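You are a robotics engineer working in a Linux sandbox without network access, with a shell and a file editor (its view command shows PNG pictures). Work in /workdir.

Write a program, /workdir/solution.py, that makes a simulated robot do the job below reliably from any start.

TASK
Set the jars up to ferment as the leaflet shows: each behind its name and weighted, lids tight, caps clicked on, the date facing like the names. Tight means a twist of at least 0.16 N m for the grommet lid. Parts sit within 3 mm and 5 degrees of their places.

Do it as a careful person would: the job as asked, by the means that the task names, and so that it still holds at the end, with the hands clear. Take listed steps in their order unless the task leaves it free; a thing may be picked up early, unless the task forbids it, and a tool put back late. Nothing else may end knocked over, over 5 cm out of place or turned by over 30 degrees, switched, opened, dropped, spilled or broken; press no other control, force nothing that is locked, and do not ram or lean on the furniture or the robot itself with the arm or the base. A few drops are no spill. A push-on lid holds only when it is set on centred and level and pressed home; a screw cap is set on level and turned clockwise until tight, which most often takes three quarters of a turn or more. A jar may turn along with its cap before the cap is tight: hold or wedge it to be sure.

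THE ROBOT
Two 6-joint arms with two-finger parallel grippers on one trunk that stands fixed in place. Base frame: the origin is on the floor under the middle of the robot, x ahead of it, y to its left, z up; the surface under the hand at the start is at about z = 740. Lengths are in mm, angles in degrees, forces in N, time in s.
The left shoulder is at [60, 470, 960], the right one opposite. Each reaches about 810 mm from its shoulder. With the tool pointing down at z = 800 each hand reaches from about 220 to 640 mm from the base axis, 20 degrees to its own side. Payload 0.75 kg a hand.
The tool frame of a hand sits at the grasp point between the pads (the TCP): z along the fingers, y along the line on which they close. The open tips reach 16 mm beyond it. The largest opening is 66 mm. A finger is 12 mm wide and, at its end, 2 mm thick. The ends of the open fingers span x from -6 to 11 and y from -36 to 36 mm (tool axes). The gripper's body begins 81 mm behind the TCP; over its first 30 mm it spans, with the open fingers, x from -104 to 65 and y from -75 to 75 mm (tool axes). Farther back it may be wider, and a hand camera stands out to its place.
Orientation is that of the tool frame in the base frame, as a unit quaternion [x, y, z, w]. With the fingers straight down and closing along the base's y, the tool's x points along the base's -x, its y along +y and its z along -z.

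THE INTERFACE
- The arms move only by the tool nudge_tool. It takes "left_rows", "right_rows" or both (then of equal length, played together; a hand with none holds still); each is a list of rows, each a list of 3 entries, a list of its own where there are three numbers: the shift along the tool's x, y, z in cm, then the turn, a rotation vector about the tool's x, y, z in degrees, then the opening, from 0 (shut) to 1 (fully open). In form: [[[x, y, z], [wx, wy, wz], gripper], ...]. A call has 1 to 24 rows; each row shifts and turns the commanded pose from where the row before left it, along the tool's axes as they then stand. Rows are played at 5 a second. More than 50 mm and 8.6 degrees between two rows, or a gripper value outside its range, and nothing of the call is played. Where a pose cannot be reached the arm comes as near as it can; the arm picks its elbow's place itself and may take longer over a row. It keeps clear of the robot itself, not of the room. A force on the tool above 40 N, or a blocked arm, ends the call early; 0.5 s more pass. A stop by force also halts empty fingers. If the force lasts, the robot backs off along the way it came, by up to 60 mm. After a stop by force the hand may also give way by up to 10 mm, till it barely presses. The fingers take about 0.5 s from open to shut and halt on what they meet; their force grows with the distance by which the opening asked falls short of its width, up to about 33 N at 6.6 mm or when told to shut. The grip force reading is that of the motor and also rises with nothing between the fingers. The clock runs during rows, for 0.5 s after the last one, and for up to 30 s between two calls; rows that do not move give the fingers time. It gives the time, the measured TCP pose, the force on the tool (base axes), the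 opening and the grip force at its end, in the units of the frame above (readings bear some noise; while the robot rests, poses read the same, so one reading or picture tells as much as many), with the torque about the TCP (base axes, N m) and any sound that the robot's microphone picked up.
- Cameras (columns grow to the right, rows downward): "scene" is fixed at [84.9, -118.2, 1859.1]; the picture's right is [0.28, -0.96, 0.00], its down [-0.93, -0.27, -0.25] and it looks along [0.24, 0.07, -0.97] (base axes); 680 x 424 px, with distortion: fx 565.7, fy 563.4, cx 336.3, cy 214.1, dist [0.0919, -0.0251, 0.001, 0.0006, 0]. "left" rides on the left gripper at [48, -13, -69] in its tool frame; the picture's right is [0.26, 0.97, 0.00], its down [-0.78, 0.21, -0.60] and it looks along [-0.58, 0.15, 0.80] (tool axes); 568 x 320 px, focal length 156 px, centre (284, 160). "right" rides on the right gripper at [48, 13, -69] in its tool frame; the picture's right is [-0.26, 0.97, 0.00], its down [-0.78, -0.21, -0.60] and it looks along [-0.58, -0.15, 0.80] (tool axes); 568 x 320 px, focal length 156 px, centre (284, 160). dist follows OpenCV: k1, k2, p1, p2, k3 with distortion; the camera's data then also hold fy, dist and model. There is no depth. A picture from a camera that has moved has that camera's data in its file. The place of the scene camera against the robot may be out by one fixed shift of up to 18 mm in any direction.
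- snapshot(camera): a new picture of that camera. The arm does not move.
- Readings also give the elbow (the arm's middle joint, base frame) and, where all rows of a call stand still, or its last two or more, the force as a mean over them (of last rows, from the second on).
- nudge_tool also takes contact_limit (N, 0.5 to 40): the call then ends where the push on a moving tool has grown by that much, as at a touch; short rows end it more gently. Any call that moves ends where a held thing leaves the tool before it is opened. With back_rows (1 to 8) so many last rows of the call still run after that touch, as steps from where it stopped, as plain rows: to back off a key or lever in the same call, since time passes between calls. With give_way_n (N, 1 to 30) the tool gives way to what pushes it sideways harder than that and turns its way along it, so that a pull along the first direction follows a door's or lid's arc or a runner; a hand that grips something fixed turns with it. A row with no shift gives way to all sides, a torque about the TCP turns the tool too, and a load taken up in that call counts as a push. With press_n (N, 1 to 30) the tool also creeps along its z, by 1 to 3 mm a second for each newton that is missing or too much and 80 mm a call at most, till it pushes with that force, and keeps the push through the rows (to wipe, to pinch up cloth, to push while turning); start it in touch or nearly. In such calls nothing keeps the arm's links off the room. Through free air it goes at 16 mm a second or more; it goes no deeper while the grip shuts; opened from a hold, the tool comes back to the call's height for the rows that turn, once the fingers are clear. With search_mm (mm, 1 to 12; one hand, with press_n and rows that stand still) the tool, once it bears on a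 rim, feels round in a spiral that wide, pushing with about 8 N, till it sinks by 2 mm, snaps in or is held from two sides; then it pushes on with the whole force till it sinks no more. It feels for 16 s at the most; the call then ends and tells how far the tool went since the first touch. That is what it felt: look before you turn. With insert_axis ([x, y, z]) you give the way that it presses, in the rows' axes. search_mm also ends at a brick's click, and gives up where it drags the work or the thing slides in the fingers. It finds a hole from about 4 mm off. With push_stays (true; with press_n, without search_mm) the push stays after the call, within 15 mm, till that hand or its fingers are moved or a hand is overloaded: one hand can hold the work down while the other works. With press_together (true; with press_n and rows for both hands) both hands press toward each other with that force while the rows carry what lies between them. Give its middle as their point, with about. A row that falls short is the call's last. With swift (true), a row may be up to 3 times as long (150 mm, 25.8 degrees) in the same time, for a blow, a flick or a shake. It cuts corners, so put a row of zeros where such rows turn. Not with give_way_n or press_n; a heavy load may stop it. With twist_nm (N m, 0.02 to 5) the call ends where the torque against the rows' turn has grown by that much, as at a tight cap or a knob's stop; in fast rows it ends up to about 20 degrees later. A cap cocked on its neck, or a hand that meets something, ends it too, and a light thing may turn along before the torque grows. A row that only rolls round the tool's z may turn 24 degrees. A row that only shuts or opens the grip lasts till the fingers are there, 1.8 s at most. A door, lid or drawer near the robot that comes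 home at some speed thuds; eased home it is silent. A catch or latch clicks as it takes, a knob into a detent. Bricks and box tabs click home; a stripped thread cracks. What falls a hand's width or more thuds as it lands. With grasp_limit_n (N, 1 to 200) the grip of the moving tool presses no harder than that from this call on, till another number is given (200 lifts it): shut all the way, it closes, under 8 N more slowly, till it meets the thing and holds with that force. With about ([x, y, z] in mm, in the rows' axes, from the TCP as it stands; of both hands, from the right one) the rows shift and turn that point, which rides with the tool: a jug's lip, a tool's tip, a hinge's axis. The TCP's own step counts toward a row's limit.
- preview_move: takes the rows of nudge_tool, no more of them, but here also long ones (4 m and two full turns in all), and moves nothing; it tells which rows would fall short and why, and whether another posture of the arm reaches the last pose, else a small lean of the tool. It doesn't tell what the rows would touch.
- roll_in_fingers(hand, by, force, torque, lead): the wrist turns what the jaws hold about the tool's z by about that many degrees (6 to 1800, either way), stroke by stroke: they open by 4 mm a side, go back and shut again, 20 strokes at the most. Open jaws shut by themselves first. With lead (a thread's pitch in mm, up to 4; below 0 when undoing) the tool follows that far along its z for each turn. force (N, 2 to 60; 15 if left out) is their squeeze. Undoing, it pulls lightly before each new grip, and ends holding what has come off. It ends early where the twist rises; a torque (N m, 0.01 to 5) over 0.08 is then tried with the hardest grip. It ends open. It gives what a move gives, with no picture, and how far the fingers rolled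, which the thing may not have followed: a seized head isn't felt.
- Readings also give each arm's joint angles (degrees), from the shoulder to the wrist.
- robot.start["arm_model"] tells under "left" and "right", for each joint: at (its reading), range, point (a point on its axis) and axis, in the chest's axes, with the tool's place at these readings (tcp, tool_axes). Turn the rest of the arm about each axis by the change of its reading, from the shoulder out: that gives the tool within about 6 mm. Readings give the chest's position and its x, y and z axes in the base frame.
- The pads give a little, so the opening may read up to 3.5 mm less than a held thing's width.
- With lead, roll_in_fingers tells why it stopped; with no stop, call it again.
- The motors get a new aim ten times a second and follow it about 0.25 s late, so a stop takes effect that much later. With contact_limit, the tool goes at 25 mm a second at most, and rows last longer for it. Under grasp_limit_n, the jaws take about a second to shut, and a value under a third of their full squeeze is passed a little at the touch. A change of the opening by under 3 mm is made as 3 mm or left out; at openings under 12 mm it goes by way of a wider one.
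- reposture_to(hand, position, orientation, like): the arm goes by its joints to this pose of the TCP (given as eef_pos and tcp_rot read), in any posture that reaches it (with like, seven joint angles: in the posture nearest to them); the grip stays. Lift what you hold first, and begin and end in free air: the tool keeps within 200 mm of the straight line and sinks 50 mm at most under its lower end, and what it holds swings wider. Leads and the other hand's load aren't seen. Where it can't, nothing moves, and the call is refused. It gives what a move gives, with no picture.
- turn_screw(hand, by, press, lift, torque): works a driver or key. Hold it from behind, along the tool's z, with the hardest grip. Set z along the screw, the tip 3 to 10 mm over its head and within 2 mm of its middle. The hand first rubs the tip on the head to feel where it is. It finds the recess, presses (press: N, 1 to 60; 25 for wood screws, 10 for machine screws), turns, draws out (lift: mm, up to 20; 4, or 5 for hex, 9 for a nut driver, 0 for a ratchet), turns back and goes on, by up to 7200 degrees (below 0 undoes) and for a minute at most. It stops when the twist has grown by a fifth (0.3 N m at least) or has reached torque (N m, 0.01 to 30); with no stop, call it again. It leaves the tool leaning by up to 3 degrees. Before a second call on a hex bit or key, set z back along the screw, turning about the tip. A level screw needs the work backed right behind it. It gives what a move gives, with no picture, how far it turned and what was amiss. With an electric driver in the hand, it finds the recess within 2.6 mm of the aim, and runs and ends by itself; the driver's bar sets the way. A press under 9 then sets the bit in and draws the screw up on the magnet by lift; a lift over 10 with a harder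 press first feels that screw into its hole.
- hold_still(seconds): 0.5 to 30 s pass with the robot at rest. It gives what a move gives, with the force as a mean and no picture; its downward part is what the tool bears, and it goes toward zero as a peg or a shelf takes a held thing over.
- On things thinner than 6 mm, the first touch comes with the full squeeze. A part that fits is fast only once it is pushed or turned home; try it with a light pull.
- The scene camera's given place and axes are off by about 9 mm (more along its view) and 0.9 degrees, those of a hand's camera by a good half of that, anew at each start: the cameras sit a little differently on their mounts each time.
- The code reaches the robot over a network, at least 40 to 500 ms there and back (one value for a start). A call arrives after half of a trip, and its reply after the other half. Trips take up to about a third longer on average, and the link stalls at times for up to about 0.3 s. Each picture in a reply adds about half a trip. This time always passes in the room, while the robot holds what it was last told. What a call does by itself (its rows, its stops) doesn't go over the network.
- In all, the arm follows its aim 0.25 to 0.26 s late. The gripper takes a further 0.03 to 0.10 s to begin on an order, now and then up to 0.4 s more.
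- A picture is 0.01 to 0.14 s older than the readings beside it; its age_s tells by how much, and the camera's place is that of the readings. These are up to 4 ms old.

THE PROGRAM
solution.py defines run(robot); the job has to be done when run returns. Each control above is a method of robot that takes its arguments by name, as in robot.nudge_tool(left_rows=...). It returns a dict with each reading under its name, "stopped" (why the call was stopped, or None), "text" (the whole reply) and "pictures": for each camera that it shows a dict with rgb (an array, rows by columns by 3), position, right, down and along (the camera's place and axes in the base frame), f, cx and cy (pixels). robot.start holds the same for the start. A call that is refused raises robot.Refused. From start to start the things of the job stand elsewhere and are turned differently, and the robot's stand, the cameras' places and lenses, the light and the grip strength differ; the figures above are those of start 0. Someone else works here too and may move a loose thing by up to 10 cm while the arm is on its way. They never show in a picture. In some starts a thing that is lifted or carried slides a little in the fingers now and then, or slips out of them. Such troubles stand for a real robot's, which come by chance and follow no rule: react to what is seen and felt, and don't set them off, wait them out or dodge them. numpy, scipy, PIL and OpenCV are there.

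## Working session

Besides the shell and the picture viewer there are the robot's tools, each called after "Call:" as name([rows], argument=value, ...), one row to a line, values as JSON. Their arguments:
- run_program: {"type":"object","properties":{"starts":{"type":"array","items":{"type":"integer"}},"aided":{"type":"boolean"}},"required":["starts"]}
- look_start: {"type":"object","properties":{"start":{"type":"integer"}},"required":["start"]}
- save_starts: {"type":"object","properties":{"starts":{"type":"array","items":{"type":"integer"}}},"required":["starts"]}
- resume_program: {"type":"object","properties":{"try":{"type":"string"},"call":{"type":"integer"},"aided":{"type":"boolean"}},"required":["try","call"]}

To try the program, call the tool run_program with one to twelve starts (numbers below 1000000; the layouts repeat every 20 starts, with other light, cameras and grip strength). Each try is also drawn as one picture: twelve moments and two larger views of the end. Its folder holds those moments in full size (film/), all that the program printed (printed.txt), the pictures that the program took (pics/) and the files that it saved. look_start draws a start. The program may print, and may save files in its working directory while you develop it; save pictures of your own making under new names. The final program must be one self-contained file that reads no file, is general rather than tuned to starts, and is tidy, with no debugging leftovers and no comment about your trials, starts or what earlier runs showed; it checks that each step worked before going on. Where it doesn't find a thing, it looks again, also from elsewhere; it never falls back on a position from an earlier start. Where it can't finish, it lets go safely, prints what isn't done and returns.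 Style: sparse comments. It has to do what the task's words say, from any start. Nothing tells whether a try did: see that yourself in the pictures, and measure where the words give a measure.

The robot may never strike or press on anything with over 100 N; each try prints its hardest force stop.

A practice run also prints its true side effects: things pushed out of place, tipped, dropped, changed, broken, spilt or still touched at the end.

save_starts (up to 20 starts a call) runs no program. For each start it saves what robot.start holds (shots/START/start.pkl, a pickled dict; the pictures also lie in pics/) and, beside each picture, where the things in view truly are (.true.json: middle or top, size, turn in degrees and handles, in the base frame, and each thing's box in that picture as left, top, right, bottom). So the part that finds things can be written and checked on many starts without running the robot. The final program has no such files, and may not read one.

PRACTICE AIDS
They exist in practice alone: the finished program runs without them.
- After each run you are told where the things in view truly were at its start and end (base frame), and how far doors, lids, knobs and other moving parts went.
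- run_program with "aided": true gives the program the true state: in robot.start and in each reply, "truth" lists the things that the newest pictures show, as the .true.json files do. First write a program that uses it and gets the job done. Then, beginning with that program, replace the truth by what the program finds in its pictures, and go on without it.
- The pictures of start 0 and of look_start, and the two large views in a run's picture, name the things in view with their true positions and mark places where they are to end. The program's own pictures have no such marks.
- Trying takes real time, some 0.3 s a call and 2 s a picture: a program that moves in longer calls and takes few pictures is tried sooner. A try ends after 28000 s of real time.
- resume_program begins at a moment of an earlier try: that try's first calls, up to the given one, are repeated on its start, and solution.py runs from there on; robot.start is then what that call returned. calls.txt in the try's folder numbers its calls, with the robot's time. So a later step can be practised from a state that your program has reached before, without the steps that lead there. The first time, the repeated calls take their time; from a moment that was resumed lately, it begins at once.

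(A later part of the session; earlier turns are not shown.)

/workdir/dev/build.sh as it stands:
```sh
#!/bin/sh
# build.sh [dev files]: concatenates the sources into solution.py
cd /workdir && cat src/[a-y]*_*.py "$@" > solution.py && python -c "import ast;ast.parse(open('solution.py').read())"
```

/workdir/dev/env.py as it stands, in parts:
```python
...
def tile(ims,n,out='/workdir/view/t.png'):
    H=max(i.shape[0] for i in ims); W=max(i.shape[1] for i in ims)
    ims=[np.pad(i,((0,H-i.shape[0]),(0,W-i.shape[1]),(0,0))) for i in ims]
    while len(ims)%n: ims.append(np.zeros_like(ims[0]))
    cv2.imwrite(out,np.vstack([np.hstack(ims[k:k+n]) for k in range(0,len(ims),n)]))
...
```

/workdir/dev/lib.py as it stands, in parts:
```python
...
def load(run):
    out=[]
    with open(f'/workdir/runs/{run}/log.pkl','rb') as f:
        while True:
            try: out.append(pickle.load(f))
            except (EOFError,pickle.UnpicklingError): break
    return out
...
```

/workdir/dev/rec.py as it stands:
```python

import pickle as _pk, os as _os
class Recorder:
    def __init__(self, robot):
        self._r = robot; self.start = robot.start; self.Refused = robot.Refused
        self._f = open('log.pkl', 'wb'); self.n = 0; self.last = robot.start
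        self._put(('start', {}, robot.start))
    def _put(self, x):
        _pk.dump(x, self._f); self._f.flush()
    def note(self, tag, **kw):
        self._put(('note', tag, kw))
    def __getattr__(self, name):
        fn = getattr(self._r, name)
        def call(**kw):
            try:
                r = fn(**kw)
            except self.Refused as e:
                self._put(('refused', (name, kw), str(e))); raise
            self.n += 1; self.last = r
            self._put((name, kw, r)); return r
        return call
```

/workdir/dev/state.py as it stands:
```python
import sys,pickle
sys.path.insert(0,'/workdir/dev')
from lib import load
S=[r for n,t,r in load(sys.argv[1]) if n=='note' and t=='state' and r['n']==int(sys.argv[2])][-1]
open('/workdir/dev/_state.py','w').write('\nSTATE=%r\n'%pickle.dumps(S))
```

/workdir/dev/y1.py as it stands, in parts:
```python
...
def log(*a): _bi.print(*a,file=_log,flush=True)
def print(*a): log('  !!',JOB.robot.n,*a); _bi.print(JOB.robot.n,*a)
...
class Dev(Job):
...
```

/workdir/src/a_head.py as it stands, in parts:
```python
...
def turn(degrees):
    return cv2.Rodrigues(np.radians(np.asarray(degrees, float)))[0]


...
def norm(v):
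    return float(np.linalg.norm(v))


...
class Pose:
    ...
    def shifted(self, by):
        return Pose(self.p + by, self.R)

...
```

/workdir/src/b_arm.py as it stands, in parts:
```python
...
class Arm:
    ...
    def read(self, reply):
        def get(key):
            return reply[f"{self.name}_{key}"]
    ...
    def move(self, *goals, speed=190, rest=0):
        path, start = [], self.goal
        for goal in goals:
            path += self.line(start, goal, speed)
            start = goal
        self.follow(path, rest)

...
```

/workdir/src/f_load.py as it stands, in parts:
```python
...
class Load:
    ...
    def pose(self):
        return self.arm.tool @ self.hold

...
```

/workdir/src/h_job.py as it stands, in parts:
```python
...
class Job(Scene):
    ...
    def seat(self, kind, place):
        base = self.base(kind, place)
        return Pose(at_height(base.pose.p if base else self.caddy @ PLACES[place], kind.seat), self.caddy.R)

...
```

View /workdir/view/t.png

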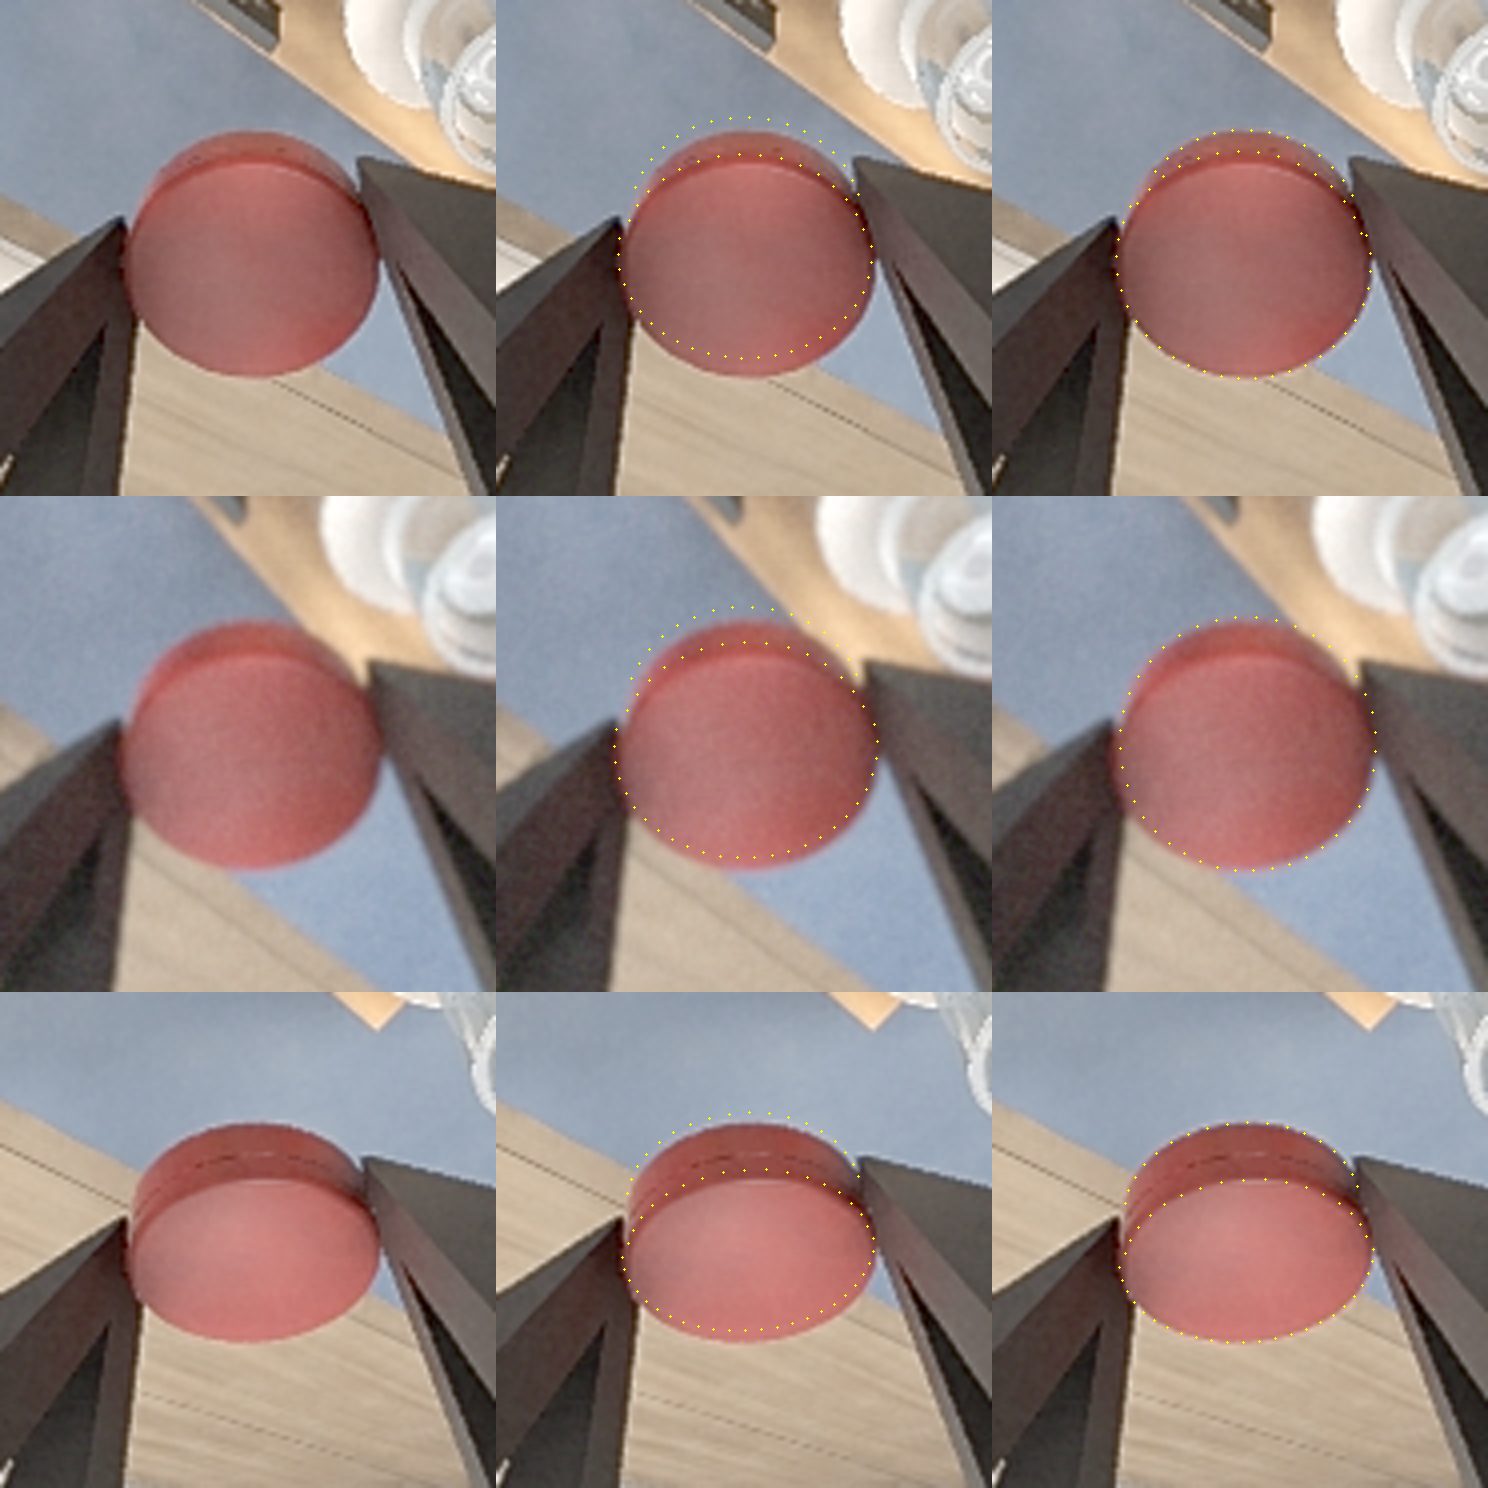

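```bash
cd /workdir && python - <<'EOF'
exec(open('/workdir/dev/env.py').read())
A=load('024_start45'); L=[x for x in A[1:] if x[0]!='note']
def caps(r,key): return [(t['centre'],t['tilt']) for t in r.get('truth') or [] if key in t['name']]
for n in list(range(121,128)):
    name,kw,r=L[n-1]; print(n,name,len(kw.get('left_rows',[])),r.get('left_eef_pos'),r.get('left_opening'),r.get('left_finger_force'),caps(r,'green'),[l for l in r['text'].split('\n') if not l.startswith(('left_','right_','chest','clock','left j','right j'))])
for n in list(range(662,673)):
    name,kw,r=L[n-1]; print(n,name,len(kw.get('right_rows',[])),r.get('right_eef_pos'),r.get('right_opening'),r.get('right_contact_force'),caps(r,'dust cap'),[l for l in r['text'].split('\n') if not l.startswith(('left_','right_','chest','clock','left j','right j'))])
A=load('024_start69'); P=[r['pictures']['left']['rgb'] for n,k,r in A[1:] if n=='snapshot']
tile([np.asarray(p)[...,::-1].astype(np.uint8) for p in P[:4]],2)
EOF
tail -12 runs/024_start55/log.txt | cut -c1-150
```

```text
121 nudge_tool 4 [434.2, 193.8, 838.6] 66.1 0.1 [([435.0, 195.0, 804.0], 0)] []
122 nudge_tool 2 [433.7, 193.7, 834.1] 66.1 0.0 [([435.0, 195.0, 804.0], 0)] []
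123 nudge_tool 3 [433.7, 193.8, 833.9] 55.3 28.9 [([435.0, 195.0, 804.0], 0)] []
124 nudge_tool 5 [434.0, 193.9, 882.8] 0.0 20.4 [([434.0, 200.0, 804.0], 0)] ['stopped in row 5 (left hand): the held thing left the tool; the commanded pose is now the measured one']
125 nudge_tool 3 [434.7, 193.9, 882.8] 66.1 0.0 [([434.0, 200.0, 804.0], 0)] []
126 nudge_tool 5 [432.6, 195.3, 928.5] 66.1 0.0 [([434.0, 200.0, 804.0], 0)] []
127 nudge_tool 7 [386.9, 279.9, 1000.3] 66.1 0.1 [([434.0, 200.0, 804.0], 0)] []
662 nudge_tool 5 [254.0, -297.4, 796.8] 55.6 [-0.5, 0.5, 0.4] [([299.0, 99.0, 930.0], 0), ([255.0, -295.0, 760.0], 0), ([265.0, -401.0, 760.0], 0)] []
663 snapshot 0 None None None [([299.0, 99.0, 930.0], 0), ([255.0, -295.0, 760.0], 0), ([265.0, -401.0, 760.0], 0)] ['taken']
664 nudge_tool 5 [253.4, -298.1, 791.6] 55.6 [0.0, 0.4, 1.5] [([299.0, 99.0, 930.0], 0), ([255.0, -295.0, 760.0], 0), ([265.0, -401.0, 760.0], 0)] []
665 nudge_tool 5 [250.5, -295.9, 790.6] 55.6 [-1.1, -0.1, 0.9] [([299.0, 99.0, 930.0], 0), ([225.0, -287.0, 760.0], 0), ([265.0, -401.0, 760.0], 0)] []
666 nudge_tool 5 [252.8, -296.1, 791.4] 55.6 [0.1, 1.0, 0.6] [([299.0, 99.0, 930.0], 0), ([225.0, -287.0, 760.0], 0), ([265.0, -401.0, 760.0], 0)] []
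667 nudge_tool 2 [252.4, -296.3, 779.8] 55.6 [0.9, -0.7, 0.9] [([299.0, 99.0, 930.0], 0), ([225.0, -287.0, 760.0], 0), ([265.0, -401.0, 760.0], 0)] []
668 nudge_tool 2 [253.1, -297.3, 774.7] 55.6 [0.6, 0.5, 0.1] [([299.0, 99.0, 930.0], 0), ([225.0, -287.0, 760.0], 0), ([265.0, -401.0, 760.0], 0)] []
669 nudge_tool 3 [252.3, -297.8, 773.9] 0.0 [0.3, 0.7, 0.5] [([299.0, 99.0, 930.0], 0), ([224.0, -288.0, 760.0], 0), ([265.0, -401.0, 760.0], 0)] []
670 nudge_tool 3 [252.0, -297.8, 773.8] 56.3 [0.3, -0.5, 0.8] [([299.0, 99.0, 930.0], 0), ([224.0, -288.0, 760.0], 0), ([265.0, -401.0, 760.0], 0)] []
671 nudge_tool 3 [253.9, -295.8, 800.3] 56.3 [-0.6, -0.2, -1.5] [([299.0, 99.0, 930.0], 0), ([224.0, -288.0, 760.0], 0), ([265.0, -401.0, 760.0], 0)] []
672 nudge_tool 11 [206.8, -213.5, 1006.1] 56.3 [-0.6, 0.4, -1.9] [([299.0, 99.0, 930.0], 0), ([224.0, -288.0, 760.0], 0), ([265.0, -401.0, 760.0], 0)] []
  File "solution.py", line 1465, in keep_trying
    self.seek(self.thing)
    ~~~~~~~~~^^^^^^^^^^^^
  File "solution.py", line 1551, in seek
    try: super().seek(thing)
         ~~~~~~~~~~~~^^^^^^^
  File "solution.py", line 1216, in seek
    raise Trouble(f"the {thing} was not found")
<run_path>.Trouble: the lid was not found

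  !! 502 FAILED Trouble('the lid was not found')
real 1154 calls 502
```

View /workdir/view/t.png

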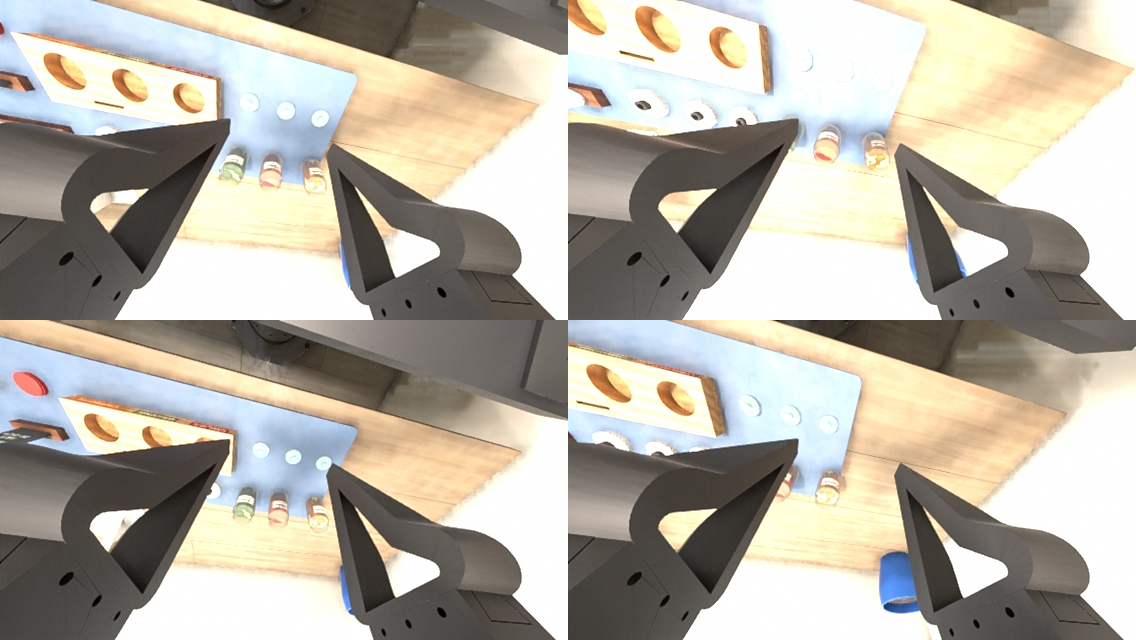

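```bash
cd /workdir && for s in 45 44; do echo "#### $s"; sed -n '/== .* weight 2/,/== .* lid 2/p' runs/024_start$s/log.txt | grep -v -E "hold \[" | cut -c1-125; done | head -75
```

```text
#### 45
== 189 weight 2
  189 grasp weight left lean 10 at [288.1 209.8 754. ] to [ 298.1 -100.   840. ] trim [ 0.1  0.7  0.7  0.7  0.3 -0.4]
   192 locate weight 0.98 moved [ 0.5 -1. ] e-t [ 0.4 -0.7  0. ] tilt 0
   201 held 0.96 shift [-0.8 -0.1  0.4] turn [-0.1  0.8  0. ] e-t [-0.   0.1  0.7] tilt 1 est 2.1
   201 locate jar2 0.79 moved [-0.   0.3] e-t [-0.3 -0.3  0. ] tilt 0
    peck True [-2.8  0.5 -6.4] F -0.2 push -3.0
   211 seated [ 1.2 -1.6  0.8] F [-0.4  0.6  4.2] e-t [-0.1  0.1  0.8] tilt 0
   let go at [ 0.3 -0.5  0.8] F [0.4 2.  4.3]
   222 locate weight 0.96 moved [-0.3 -0.6] e-t [ 0.5 -0.5  0. ] tilt 0
== 222 weight 1
  222 grasp weight left lean 0 at [285.1 275.2 754. ] to [298.5   0.3 840. ] trim [0.  0.8 0.2 0.6 0.4 0.3]
   225 locate weight 0.93 moved [ 0.5 -0.1] e-t [ 0.4 -0.4  0. ] tilt 0
   234 held 0.96 shift [-0.  -0.1  0.3] turn [ 0.   0.8 -0. ] e-t [-0.2  0.2  1.2] tilt 0 est 0.5
   234 locate jar1 0.72 moved [-0.2  0.2] e-t [-0. -0.  0.] tilt 0
    peck True [-3.4 -0.2 -7.7] F 0.5 push -1.5
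   243 seated [-0.1 -0.3  0.4] F [-0.2  0.4 11.8] e-t [-0.2 -0.3  0.4] tilt 0
   let go at [-0.1 -0.3  0.4] F [-0.2  0.4 11.8]
   247 locate weight 0.90 moved [ 0.1 -0.2] e-t [-0.1 -0.5  0. ] tilt 0
== 247 weight 0
  247 grasp weight left lean 0 at [281.  384.6 754. ] to [298.5  98.9 840. ] trim [-0.   1.   0.3  0.8  0.4 -0.2]
   250 locate weight 1.00 moved [1.1 0.9] e-t [ 1. -0.  0.] tilt 0
   258 held 0.96 shift [ 0.9 -0.  -5.1] turn [-0.  -1.4  0. ] e-t [ 0.9  0.  -1.2] tilt 1 est 1.3
   258 locate jar0 0.63 moved [0.1 0.3] e-t [ 0.3 -0.4  0. ] tilt 0
    peck True [ 0.8 -0.7 -3.4] F 0.7 push -1.5
   267 seated [ 0.5 -1.8 -0.8] F [0.9 0.  8.6] e-t [ 0.8 -0.2 -0.8] tilt 0
   let go at [-0.  -0.  -0.8] F [-0.3  0.4  4.1]
   274 locate weight 0.86 moved [-0.1 -0. ] e-t [0.4 0.  0. ] tilt 0
== 274 lid 2
#### 44
== 176 weight 2
  176 grasp weight left lean 15 at [388.7 158.2 754. ] to [320.2  40.5 754. ] trim [-0.   1.1  0.4 -0.1  0.  -0. ]
   179 locate weight 0.91 moved [0.6 0.5] e-t [0.8 0.4 0. ] tilt 0
   191 held 0.83 shift [-1.3 -0.   2.2] turn [ 0.3 -2.2 -0. ] e-t [0.2 0.3 1.8] tilt 0 est 2.3
   let go at [ 1.8 -1.   2.1] F [-1.2 -0.3  8.3]
   198 locate weight 0.87 moved [-0.7  1.4] e-t [-0.3  1.5  0. ] tilt 0
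  198 grasp weight right lean 15 at [320.9  41.  754. ] to [ 397.4 -152.3  840. ] trim [-0.   1.1  0.3 -0.1  0.4 -0.3]
   205 locate weight 0.95 moved [-0.5 -1.2] e-t [-0.8  0.2  0. ] tilt 0
   213 held 0.83 shift [ 0.6 -0.5 -0.1] turn [-0.1  2.2  0. ] e-t [ 1.3 -0.3 -1.3] tilt 1 est 2.3
   213 locate jar2 0.82 moved [0.1 0.4] e-t [0.8 0.8 0. ] tilt 0
    peck True [-2.1  0.2 -5.6] F 1.1 push -1.5
   221 seated [-0.3 -0.  -0.2] F [ 0.  -1.1  6.7] e-t [ 1.5 -0.2 -0.2] tilt 1
   let go at [-0.3 -0.  -0.2] F [ 0.  -1.1  6.7]
   225 locate weight 0.81 moved [0.1 1.2] e-t [0.7 0.1 0. ] tilt 0
== 225 weight 1
  225 grasp weight left lean 15 at [388.8 238.1 754. ] to [397.8 -51.4 840. ] trim [-0.   1.1  0.4  0.4  0.2 -0.4]
   230 locate weight 0.98 moved [1.1 0.4] e-t [1.2 0.3 0. ] tilt 0
   247 held 0.86 shift [-3.  -0.3  2.8] turn [-0.3 -1.9 -0. ] e-t [-0.4 -0.1  1.3] tilt 1 est 1.1
   247 locate jar1 0.67 moved [-0.3 -0.3] e-t [ 0.5 -1.   0. ] tilt 0
    peck True [ -3.   -0.6 -12.2] F 0.3 push -1.5
   256 seated [-0.3 -0.7  1.1] F [-3.1  3.   5.2] e-t [-0.8  0.4  1.1] tilt 0
   let go at [-0.3 -0.7  1.1] F [-3.1  3.   5.2]
   260 locate weight 0.95 moved [ 0.3 -0.2] e-t [-0.4  0.   0. ] tilt 0
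== 260 weight 0
  260 grasp weight left lean 0 at [389.4 317.8 754. ] to [397.8  48.6 840. ] trim [-0.2  1.3  0.1  0.2  0.4 -0.1]
   264 locate weight 0.98 moved [0.6 1. ] e-t [1.  0.5 0. ] tilt 0
   272 held 1.00 shift [1.3 0.2 0.7] turn [ 0.1 -1.4  0. ] e-t [-0.1 -0.2 -1.2] tilt 1 est 1.9
   272 locate jar0 0.74 moved [-0.  -0.3] e-t [-0.4  0.1  0. ] tilt 0
    peck True [ 0.1  0.3 -4.5] F 0.8 push -1.5
   280 seated [ 1.2 -1.3 -0.5] F [ 0.4 -0.2  6.2] e-t [-0.1 -0.2 -0.5] tilt 1
   let go at [ 0.7 -0.1 -0.6] F [0.4 0.8 6.2]
   287 locate weight 0.98 moved [-0.3  0.1] e-t [-0.3 -0.4  0. ] tilt 0
== 287 lid 2
```

```bash
cd /workdir && cat > dev/h3.py <<'EOF'
import re,sys,glob
for f in sorted(glob.glob(f'/workdir/runs/{sys.argv[1]}*/log.txt')):
    out=[]; cur=None; last=0
    for l in open(f):
        m=re.match(r'== (\d+) (\w+) (\d)',l)
        if m: cur=[m[2][:2]+m[3],0,0,0,int(m[1])]; out.append(cur)
        elif cur:
            cur[1]+=' grasp ' in l; cur[2]+='peck' in l; cur[3]+='!!' in l
        m=re.match(r'real (\d+) calls (\d+)',l)
        if m: last=int(m[2])
    print(f.split('/')[-2][4:],' '.join(f"{c[0]}:{c[1]}g{c[2]}p"+'!'*c[3] for c in out),last,'DONE' if 'DONE' in open(f).read() else 'FAILED')
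EOF
python dev/h3.py 024; grep -h twists runs/024_start4[457]/log.txt runs/024_start55/log.txt | sed 's/8\/[0-9]*:0.0[0-9]\/-\?[0-9] //g' | cut -c1-230
```

```text
start33 sl3:1g1p ja2:1g1p ja1:1g1p ja0:1g1p we2:1g3p!!!! 216 FAILED
start41 sl3:1g15p! 190 DONE
start44 sl3:1g1p ja2:2g1p ja1:1g1p ja0:1g1p we2:2g1p we1:1g1p we0:1g1p li2:2g2p li1:5g1p li0:3g1p ai0:1g1p ai1:1g4p ai2:1g1p ca0:1g3p ca1:1g4p!!! 763 FAILED
start45 sl3:1g1p ja2:1g1p ja1:2g1p! ja0:1g1p we2:1g1p we1:1g1p we0:1g1p li2:2g1p li1:3g1p li0:2g12p ai0:1g1p ai1:1g1p ai2:1g1p ca0:1g2p ca1:2g8p! ca2:1g2p 783 DONE
start47 sl3:1g1p ja2:2g1p ja1:1g1p ja0:1g1p we2:2g1p we1:1g1p we0:1g1p li2:2g1p li1:2g9p li0:3g1p ai0:1g7p ai1:1g7p ai2:1g3p ca0:1g2p ca1:1g4p!!!! ca2:1g3p 832 DONE
start55 sl3:1g1p ja2:2g1p ja1:2g1p ja0:1g1p we2:2g1p we1:2g1p we0:1g1p li2:2g3p li1:3g1p li0:0g0p!! 502 DONE
start60 sl3:1g48p! ja2:1g1p ja1:1g1p ja0:1g1p we2:1g1p we1:1g1p we0:1g1p li2:4g0p!!!!! 645 DONE
start68 sl3:1g96p!!! 614 DONE
start69  11 DONE
start76 sl3:1g9p! 153 DONE
   twists 4/80:0.05/-1 4/160:0.11/-1 4/240:0.04/-2 4/320:0.08/-3 8/160:0.11/-3 8/192:0.12/-4 8/224:0.28/-4 8/234:0.30/-5
   twists 4/80:0.09/-1 4/160:0.09/-2 4/240:0.12/-2 4/320:0.05/-3 8/64:0.12/-2 8/128:0.12/-3 8/224:0.23/-5 8/256:0.26/-6 8/288:0.31/-6 8/298:0.26/-5 8/320:0.30/-5 11/32:0.46/0 11/42:0.33/0
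   twists 4/80:0.07/-1 4/160:0.06/-2 4/240:0.10/-2 4/320:0.07/-3 8/32:0.10/-1 8/224:0.39/-3 8/234:0.39/-3
   twists 4/80:0.08/-1 4/160:0.07/-2 4/240:0.10/-3 4/320:0.09/-4 8/32:0.12/-1 8/224:0.41/-5 8/234:0.34/-5
   twists 4/80:0.09/-1 4/160:0.09/-2 4/240:0.07/-3 4/320:0.04/-3 8/96:0.11/-2 8/224:0.23/-2 8/256:0.31/-3 8/266:0.18/-4 8/298:0.25/-4 8/320:0.22/-4 11/32:0.37/-0 11/42:0.36/-0
   twists 4/80:0.09/-1 4/160:0.07/-2 4/240:0.10/-3 4/320:0.07/-4 8/32:0.10/-1 8/192:0.11/-3 8/224:0.31/-4 8/234:0.36/-4
   twists 4/80:0.10/-1 4/160:0.05/-2 4/240:0.04/-3 4/320:0.07/-4 8/96:0.11/-2 8/160:0.11/-2 8/224:0.20/-2 8/256:0.34/-3 8/266:0.28/-3
   twists 4/80:0.07/-1 4/160:0.08/-2 4/240:0.08/-3 4/320:0.04/-4 8/64:0.10/-1 8/160:0.10/-3 8/224:0.32/-5 8/234:0.33/-5
   twists 4/80:0.09/-1 4/160:0.09/-1 4/240:0.06/-2 4/320:0.08/-3 8/224:0.26/-3 8/256:0.25/-4 8/288:0.26/-4 8/320:0.29/-5 11/32:0.38/0 11/42:0.44/-0
   twists 4/80:0.05/-1 4/160:0.05/-1 4/240:0.07/-2 4/320:0.10/-3 8/32:0.11/-1 8/160:0.11/-3 8/224:0.36/-5 8/234:0.35/-5
   twists 4/80:0.09/-0 4/160:0.06/-1 4/240:0.08/-2 4/320:0.07/-3 8/192:0.11/-3 8/224:0.26/-4 8/234:0.36/-5
```

```bash
cd /workdir && cat > dev/h4.py <<'EOF'
exec(open('/workdir/dev/env.py').read())
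for run in sys.argv[1:]:
    A=load(run); L=[x for x in A[1:] if x[0] not in('note','refused')]; last={}
    print(run)
    for n,(name,kw,r) in enumerate(L,1):
        T=r.get('truth') or []
        for j in [t for t in T if t['name'].endswith(' jar') and t['centre'][2]==814]:
            for w in [t for t in T if 'weight' in t['name'] and norm(np.subtract(t['centre'],j['centre']))<45]:
                d=tuple(int(x) for x in np.subtract(w['centre'],j['centre'])[:2])
                if last.get(j['name'],[(0,None)])[-1][1]!=d: last.setdefault(j['name'],[]).append((n,d))
    for k,v in last.items(): print('  ',k,' '.join(f'{n}:{d[0]},{d[1]}' for n,d in v)[-330:])
EOF
python dev/h4.py 024_start45 024_start44; grep "==" runs/024_start45/log.txt | tr '\n' ' '
```

```text
024_start45
   carrot jar 210:1,-2 212:-1,2 213:1,0 214:0,1 217:0,-2 218:0,-1 221:-1,-1 293:1,-1 295:1,0 298:2,0 299:1,-1 300:1,0 303:2,0 304:2,-1 315:1,0 328:0,-2 408:-1,-2 515:0,-2 605:0,-1 606:0,-2 766:-1,-1 767:0,-1 771:0,-2 772:0,-1 773:0,-2 776:-1,-2 777:0,-2 778:-1,-2 779:0,-2
   mustard green jar 242:-1,0 243:0,0 320:0,-1 355:-1,1 356:-2,1 357:-1,1 380:-2,2 381:-1,2 382:0,2 383:-1,1 394:1,1 406:2,2 412:1,1 519:1,2 520:2,2 578:2,1 579:1,2 580:2,2 696:1,2 699:2,2 702:1,2 704:2,2 711:1,2 718:1,1 719:1,2 729:1,1 730:1,2 731:1,1 736:1,2 737:1,1 741:1,2 742:1,1
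   chili jar 266:0,-2 268:-1,1 269:0,-1 270:0,0 271:-1,0 326:-1,1 355:-1,0 457:-1,1 458:-2,1 466:-2,0 468:-2,1 483:-1,1 484:-2,1 486:-2,0 487:-2,1 495:-1,1 497:-2,1 513:-1,2 514:-1,1 515:-2,2 523:-1,3 524:-2,1 551:-2,2 552:-1,1 553:-2,1 643:-2,2 645:-2,1 647:-2,2 652:-1,2 654:-1,3 656:-2,2
024_start44
   carrot jar 220:-1,1 223:0,0 224:0,1 313:-1,2 314:0,1 316:-1,0 317:-1,1 320:-1,0 321:0,0 325:-1,1 327:-1,0 341:-1,1
   mustard green jar 255:1,-2 415:0,-1 416:1,-1 421:0,-1 422:1,-1 423:0,-1 440:0,-2 448:0,-1 454:-2,0 465:-2,-1 466:-1,0 472:1,-1 541:2,-1 602:1,0 604:2,-1 620:2,0 671:1,0 731:2,0 732:1,0 733:2,0 748:1,-1 763:0,-2
   chili jar 279:0,-1 280:1,-1 281:-1,1 282:0,0 285:0,1 350:0,0 424:0,1 440:0,0 444:-1,0 513:-3,0 516:-2,0 519:-3,0 520:-2,1 521:-2,0 523:-2,1 524:-3,0 535:-3,1 536:-2,1 537:-3,1 538:-2,2 539:-3,1 548:0,-3 571:-1,-3 573:0,-2 698:0,-3 699:0,-2
== 57 slate 3 == 84 jar 2 == 115 jar 1 == 162 jar 0 == 189 weight 2 == 222 weight 1 == 247 weight 0 == 274 lid 2 == 330 lid 1 == 414 lid 0 == 526 airlock 0 == 557 airlock 1 == 584 airlock 2 == 610 cap 0 == 658 cap 1 == 745 cap 2 
```

```bash
cd /workdir && cat > dev/h5.py <<'EOF'
exec(open('/workdir/dev/env.py').read())
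run,key,a,b=sys.argv[1],sys.argv[2],int(sys.argv[3]),int(sys.argv[4])
A=load(run); L=[x for x in A[1:] if x[0] not in('note','refused')]
for n in range(a,b):
    name,kw,r=L[n-1]; T=r.get('truth') or []
    if name=='snapshot': print(n,'snap'); continue
    h='left' if 'left_rows' in kw else 'right'; rows=kw[h+'_rows']
    j=[t for t in T if key in t['name']]
    if not j: print(n,h[0]); continue
    j=j[0]; w=[t for t in T if 'weight' in t['name'] and norm(np.subtract(t['centre'],j['centre']))<45]
    l=[t for t in T if 'lid' in t['name'] and norm(np.subtract(t['centre'],j['centre']))<85]
    f=lambda t:f"{np.int32(t['centre'])} y{t['yaw']:.0f} t{t['tilt']}"
    print(n,h[0],len(rows),'roll',round(sum(x[1][2] for x in rows)),'op',r[h+'_opening'],'F',np.int32(np.round(r[h+'_contact_force'])),'jar',f(j),'w',f(w[0]) if w else '','lid',f(l[0]) if l else '')
EOF
python dev/h5.py 024_start44 chili 504 550
```

```text
504 l 3 roll 0 op 53.2 F [ 2 -2 -2] jar [400  50 814] y-114 t0 w [399  50 851] y-116 t0 lid 
505 l 24 roll -100 op 53.2 F [ 4 -5  0] jar [400  50 814] y-114 t0 w [399  50 851] y-116 t0 lid [406  49 892] y19 t1
506 l 11 roll -44 op 53.2 F [ 1 -1 -2] jar [400  50 814] y-114 t0 w [399  50 851] y-116 t0 lid 
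507 l 5 roll 0 op 53.2 F [ 1 -1  0] jar [400  50 814] y-114 t0 w [399  50 851] y-116 t0 lid 
508 snap
509 l 6 roll 0 op 53.2 F [1 0 1] jar [400  50 814] y-114 t0 w [399  50 851] y-116 t0 lid [400  52 888] y64 t0
510 l 5 roll 0 op 53.2 F [ 2 -1  2] jar [400  50 814] y-114 t0 w [399  50 851] y-116 t0 lid [398  51 886] y64 t0
511 l 1 roll 0 op 53.2 F [-2  2  0] jar [400  50 814] y-114 t0 w [399  50 851] y-116 t0 lid [398  51 883] y64 t1
512 l 3 roll 0 op 53.2 F [0 0 1] jar [400  50 814] y-114 t0 w [399  50 851] y-116 t0 lid [399  49 877] y64 t0
513 l 2 roll 0 op 53.2 F [0 0 0] jar [399  50 814] y-115 t0 w [396  50 851] y-116 t0 lid [399  50 873] y64 t1
514 l 1 roll 0 op 53.2 F [-1  2  2] jar [399  50 814] y-114 t0 w [396  50 851] y-116 t0 lid [399  50 872] y64 t0
515 l 2 roll 0 op 53.2 F [ 1 -1 10] jar [399  50 814] y-114 t0 w [396  50 851] y-116 t0 lid [399  50 872] y64 t0
516 l 1 roll 0 op 53.2 F [-2  3  0] jar [399  50 814] y-114 t0 w [397  50 851] y-116 t0 lid [399  50 872] y64 t1
517 l 2 roll 0 op 53.2 F [-2  2  2] jar [399  50 814] y-114 t0 w [397  50 851] y-116 t0 lid [399  50 872] y64 t1
518 l 13 roll 80 op 53.2 F [ 3 -2  5] jar [399  50 814] y-115 t0 w [397  50 851] y-117 t0 lid [399  50 871] y-16 t1
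519 l 13 roll 79 op 53.2 F [ 1 -2  5] jar [399  50 814] y-115 t0 w [396  50 851] y-117 t0 lid [399  50 870] y-96 t0
520 l 13 roll 80 op 53.2 F [-3  3  4] jar [400  50 814] y-120 t0 w [398  51 851] y-122 t0 lid [401  50 869] y-176 t0
521 l 13 roll 80 op 53.2 F [-3  4  4] jar [400  51 814] y-121 t0 w [398  51 851] y-123 t0 lid [400  50 868] y104 t0
522 l 1 roll 0 op 53.2 F [-2  4  2] jar [400  51 814] y-121 t0 w [398  51 851] y-123 t0 lid [400  50 868] y104 t0
523 l 3 roll -1 op 53.2 F [ 3 -2  3] jar [400  50 814] y-121 t0 w [398  51 851] y-123 t0 lid [400  50 868] y104 t0
524 l 3 roll 0 op 66.1 F [-1  0  0] jar [400  51 814] y-121 t0 w [397  51 851] y-123 t0 lid [400  51 868] y104 t0
525 l 4 roll 0 op 66.1 F [ 1 -1 -1] jar [400  51 814] y-121 t0 w [397  51 851] y-123 t0 lid [400  51 868] y104 t0
526 snap
527 l 24 roll -108 op 66.1 F [ 2 -2 -1] jar [400  51 814] y-121 t0 w [397  51 851] y-123 t0 lid [400  51 868] y104 t0
528 l 24 roll -122 op 66.1 F [ 4 -4  0] jar [400  51 814] y-121 t0 w [397  51 851] y-123 t0 lid [400  51 868] y104 t0
529 l 20 roll -89 op 66.1 F [ 2 -2  1] jar [400  51 814] y-121 t0 w [397  51 851] y-123 t0 lid [400  51 868] y104 t0
530 l 5 roll 0 op 66.1 F [0 0 1] jar [400  51 814] y-121 t0 w [397  51 851] y-123 t0 lid [400  51 868] y104 t0
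531 snap
532 l 5 roll 0 op 66.1 F [0 1 0] jar [400  51 814] y-121 t0 w [397  51 851] y-123 t0 lid [400  51 868] y104 t0
533 l 3 roll 0 op 66.1 F [1 0 0] jar [400  51 814] y-121 t0 w [397  51 851] y-123 t0 lid [400  51 868] y104 t0
534 l 2 roll 0 op 66.1 F [0 1 0] jar [400  51 814] y-121 t0 w [397  51 851] y-123 t0 lid [400  51 868] y104 t0
535 l 3 roll 0 op 54.6 F [ 1 -1  8] jar [400  50 814] y-121 t0 w [397  51 851] y-123 t0 lid [400  50 868] y104 t0
536 l 1 roll 0 op 54.6 F [-3  3 -2] jar [400  50 814] y-121 t0 w [398  51 851] y-123 t0 lid [400  50 868] y104 t0
537 l 5 roll 0 op 54.3 F [ 4 -4 10] jar [399  51 814] y-123 t1 w [396  52 851] y-125 t1 lid [399  52 869] y103 t1
538 l 6 roll 33 op 54.3 F [ 6 -6 10] jar [399  51 814] y-123 t1 w [397  53 851] y-125 t1 lid [399  52 868] y71 t1
539 l 6 roll 32 op 54.3 F [  8 -10   8] jar [399  51 814] y-123 t1 w [396  52 851] y-125 t1 lid [399  52 868] y38 t1
540 l 6 roll 32 op 54.3 F [ 8 -9  8] jar [398  51 815] y-123 t2 w [395  52 852] y-125 t2 lid [397  52 868] y6 t2
541 l 6 roll 32 op 53.8 F [ 6 -7 10] jar [398  52 815] y-123 t4 w [393  53 852] y-125 t4 lid [395  53 868] y-29 t4
542 l 6 roll 32 op 53.5 F [ 3 -3  8] jar [398  52 816] y-125 t5 w [394  56 853] y-127 t5 lid [395  56 868] y-62 t5
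543 l 6 roll 32 op 53.5 F [ 5 -4 11] jar [399  53 816] y-127 t5 w [396  57 853] y-129 t5 lid [399  58 868] y-94 t5
544 l 6 roll 32 op 53.5 F [ 3 -2  7] jar [401  53 816] y-129 t6 w [400  57 853] y-130 t6 lid [403  57 868] y-125 t6
545 l 3 roll 10 op 53.5 F [ 3 -4  6] jar [401  53 816] y-133 t5 w [400  56 853] y-135 t5 lid [403  57 868] y-135 t5
546 l 1 roll -2 op 53.5 F [ 4 -4  6] jar [400  53 816] y-132 t5 w [400  56 853] y-134 t5 lid [403  56 867] y-134 t5
547 l 5 roll 1 op 53.5 F [0 2 1] jar [400  51 816] y-133 t4 w [399  55 852] y-134 t4 lid [402  54 867] y-134 t4
548 l 3 roll 0 op 66.1 F [ 1 -1  0] jar [399  49 814] y-132 t0 w [399  46 851] y-127 t0 lid [399  49 866] y-134 t0
549 l 4 roll 0 op 66.1 F [1 0 0] jar [399  49 814] y-132 t0 w [399  46 851] y-127 t0 lid [399  49 866] y-134 t0
```

```bash
cd /workdir; python dev/state.py 024_start45 189; cat > dev/y3.py <<'EOF'

def _centre(self,seat):
    load=self.load
    for a in (0,90,180,270,45):
        d=turn(a*Z)[:,0]
        load.arm.push=np.zeros(3); load.move(seat.shifted(2*Z+7*d),speed=10,rest=2)
        T=self.robot.last['truth']; j=[t for t in T if 'carrot' in t['name']][0]; w=min((t for t in T if 'weight' in t['name']),key=lambda t:norm(np.subtract(t['centre'],j['centre'])))
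        print(a,np.subtract(w['centre'],j['centre']),j['tilt'],w['tilt'],load.pose.p-seat.p,load.arm.force)
    raise SystemExit
Dev.centre=_centre
EOF
dev/build.sh dev/rec.py dev/y1.py dev/_state.py dev/y3.py
```

```text
(no output)
```

Call:
resume_program(try="024_start45", call=189, aided=true)

```text
start 45: the program ran to its end; ended at 352 s after 29 calls; force stops 0; side effects: fs weight2 is still touched; picture: runs/025_start45/film.png
truly, at the start (base frame, mm): chili jar middle [453.0, 297.0, 804.0], turned 73.0 degrees; glass weight middle [283.0, 386.0, 765.0], turned 152.0 degrees; airlock middle [455.0, -220.0, 791.0], turned -90.0 degrees; mustard green jar middle [435.0, 195.0, 804.0], turned -90.0 degrees; glass weight middle [287.0, 276.0, 765.0], turned 8.0 degrees; airlock middle [455.0, -290.0, 791.0], turned -90.0 degrees; carrot jar middle [435.0, 375.0, 804.0], turned -90.0 degrees; glass weight middle [290.0, 210.0, 765.0], turned -90.0 degrees; airlock middle [455.0, -360.0, 791.0], turned -90.0 degrees; date slate middle [350.0, -255.0, 789.0], turned -90.0 degrees; grommet lid middle [445.0, 100.0, 767.0], turned -90.0 degrees; dust cap middle [255.0, -220.0, 760.0], turned -90.0 degrees; grommet lid middle [426.0, 17.0, 767.0], turned 10.0 degrees; dust cap middle [255.0, -295.0, 760.0], turned -90.0 degrees; grommet lid middle [445.0, -100.0, 767.0], turned -90.0 degrees; dust cap middle [265.0, -401.0, 760.0], turned -78.0 degrees
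truly, at the end (base frame, mm): chili jar middle [300.0, 100.0, 814.0], turned 40.0 degrees; glass weight middle [283.0, 386.0, 765.0], turned 152.0 degrees; airlock middle [455.0, -220.0, 791.0], turned -90.0 degrees; mustard green jar middle [300.0, 1.0, 814.0], turned -116.0 degrees; glass weight middle [287.0, 276.0, 765.0], turned 8.0 degrees; airlock middle [455.0, -290.0, 791.0], turned -90.0 degrees; carrot jar middle [300.0, -100.0, 814.0], turned -159.0 degrees; glass weight middle [302.0, -99.0, 851.0], turned -109.0 degrees; airlock middle [455.0, -360.0, 791.0], turned -90.0 degrees; date slate middle [345.0, -51.0, 799.0], turned -90.0 degrees; grommet lid middle [445.0, 100.0, 767.0], turned -90.0 degrees; dust cap middle [255.0, -220.0, 760.0], turned -90.0 degrees; grommet lid middle [426.0, 17.0, 767.0], turned 10.0 degrees; dust cap middle [255.0, -295.0, 760.0], turned -90.0 degrees; grommet lid middle [445.0, -100.0, 767.0], turned -90.0 degrees; dust cap middle [265.0, -401.0, 760.0], turned -78.0 degrees
214 0 [ 3. -2. 42.] 1 0 [ 3.5 -1.3  4.9] [-3.6  7.4 -0.9]
215 90 [ 0.  3. 37.] 1 1 [-0.2  4.3  0.9] [ 3.6 -9.2 -0.1]
216 180 [-3.  2. 42.] 1 1 [-3.   1.1  5. ] [-1.1  5.6 -0.4]
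217 270 [ 0. -4. 40.] 3 1 [ 0.3 -6.7  4. ] [-3.3  7.8 -0.4]
218 45 [ 2.  1. 37.] 0 1 [2.4 0.5 0.2] [ 2.8 -7.8  1.2]
```

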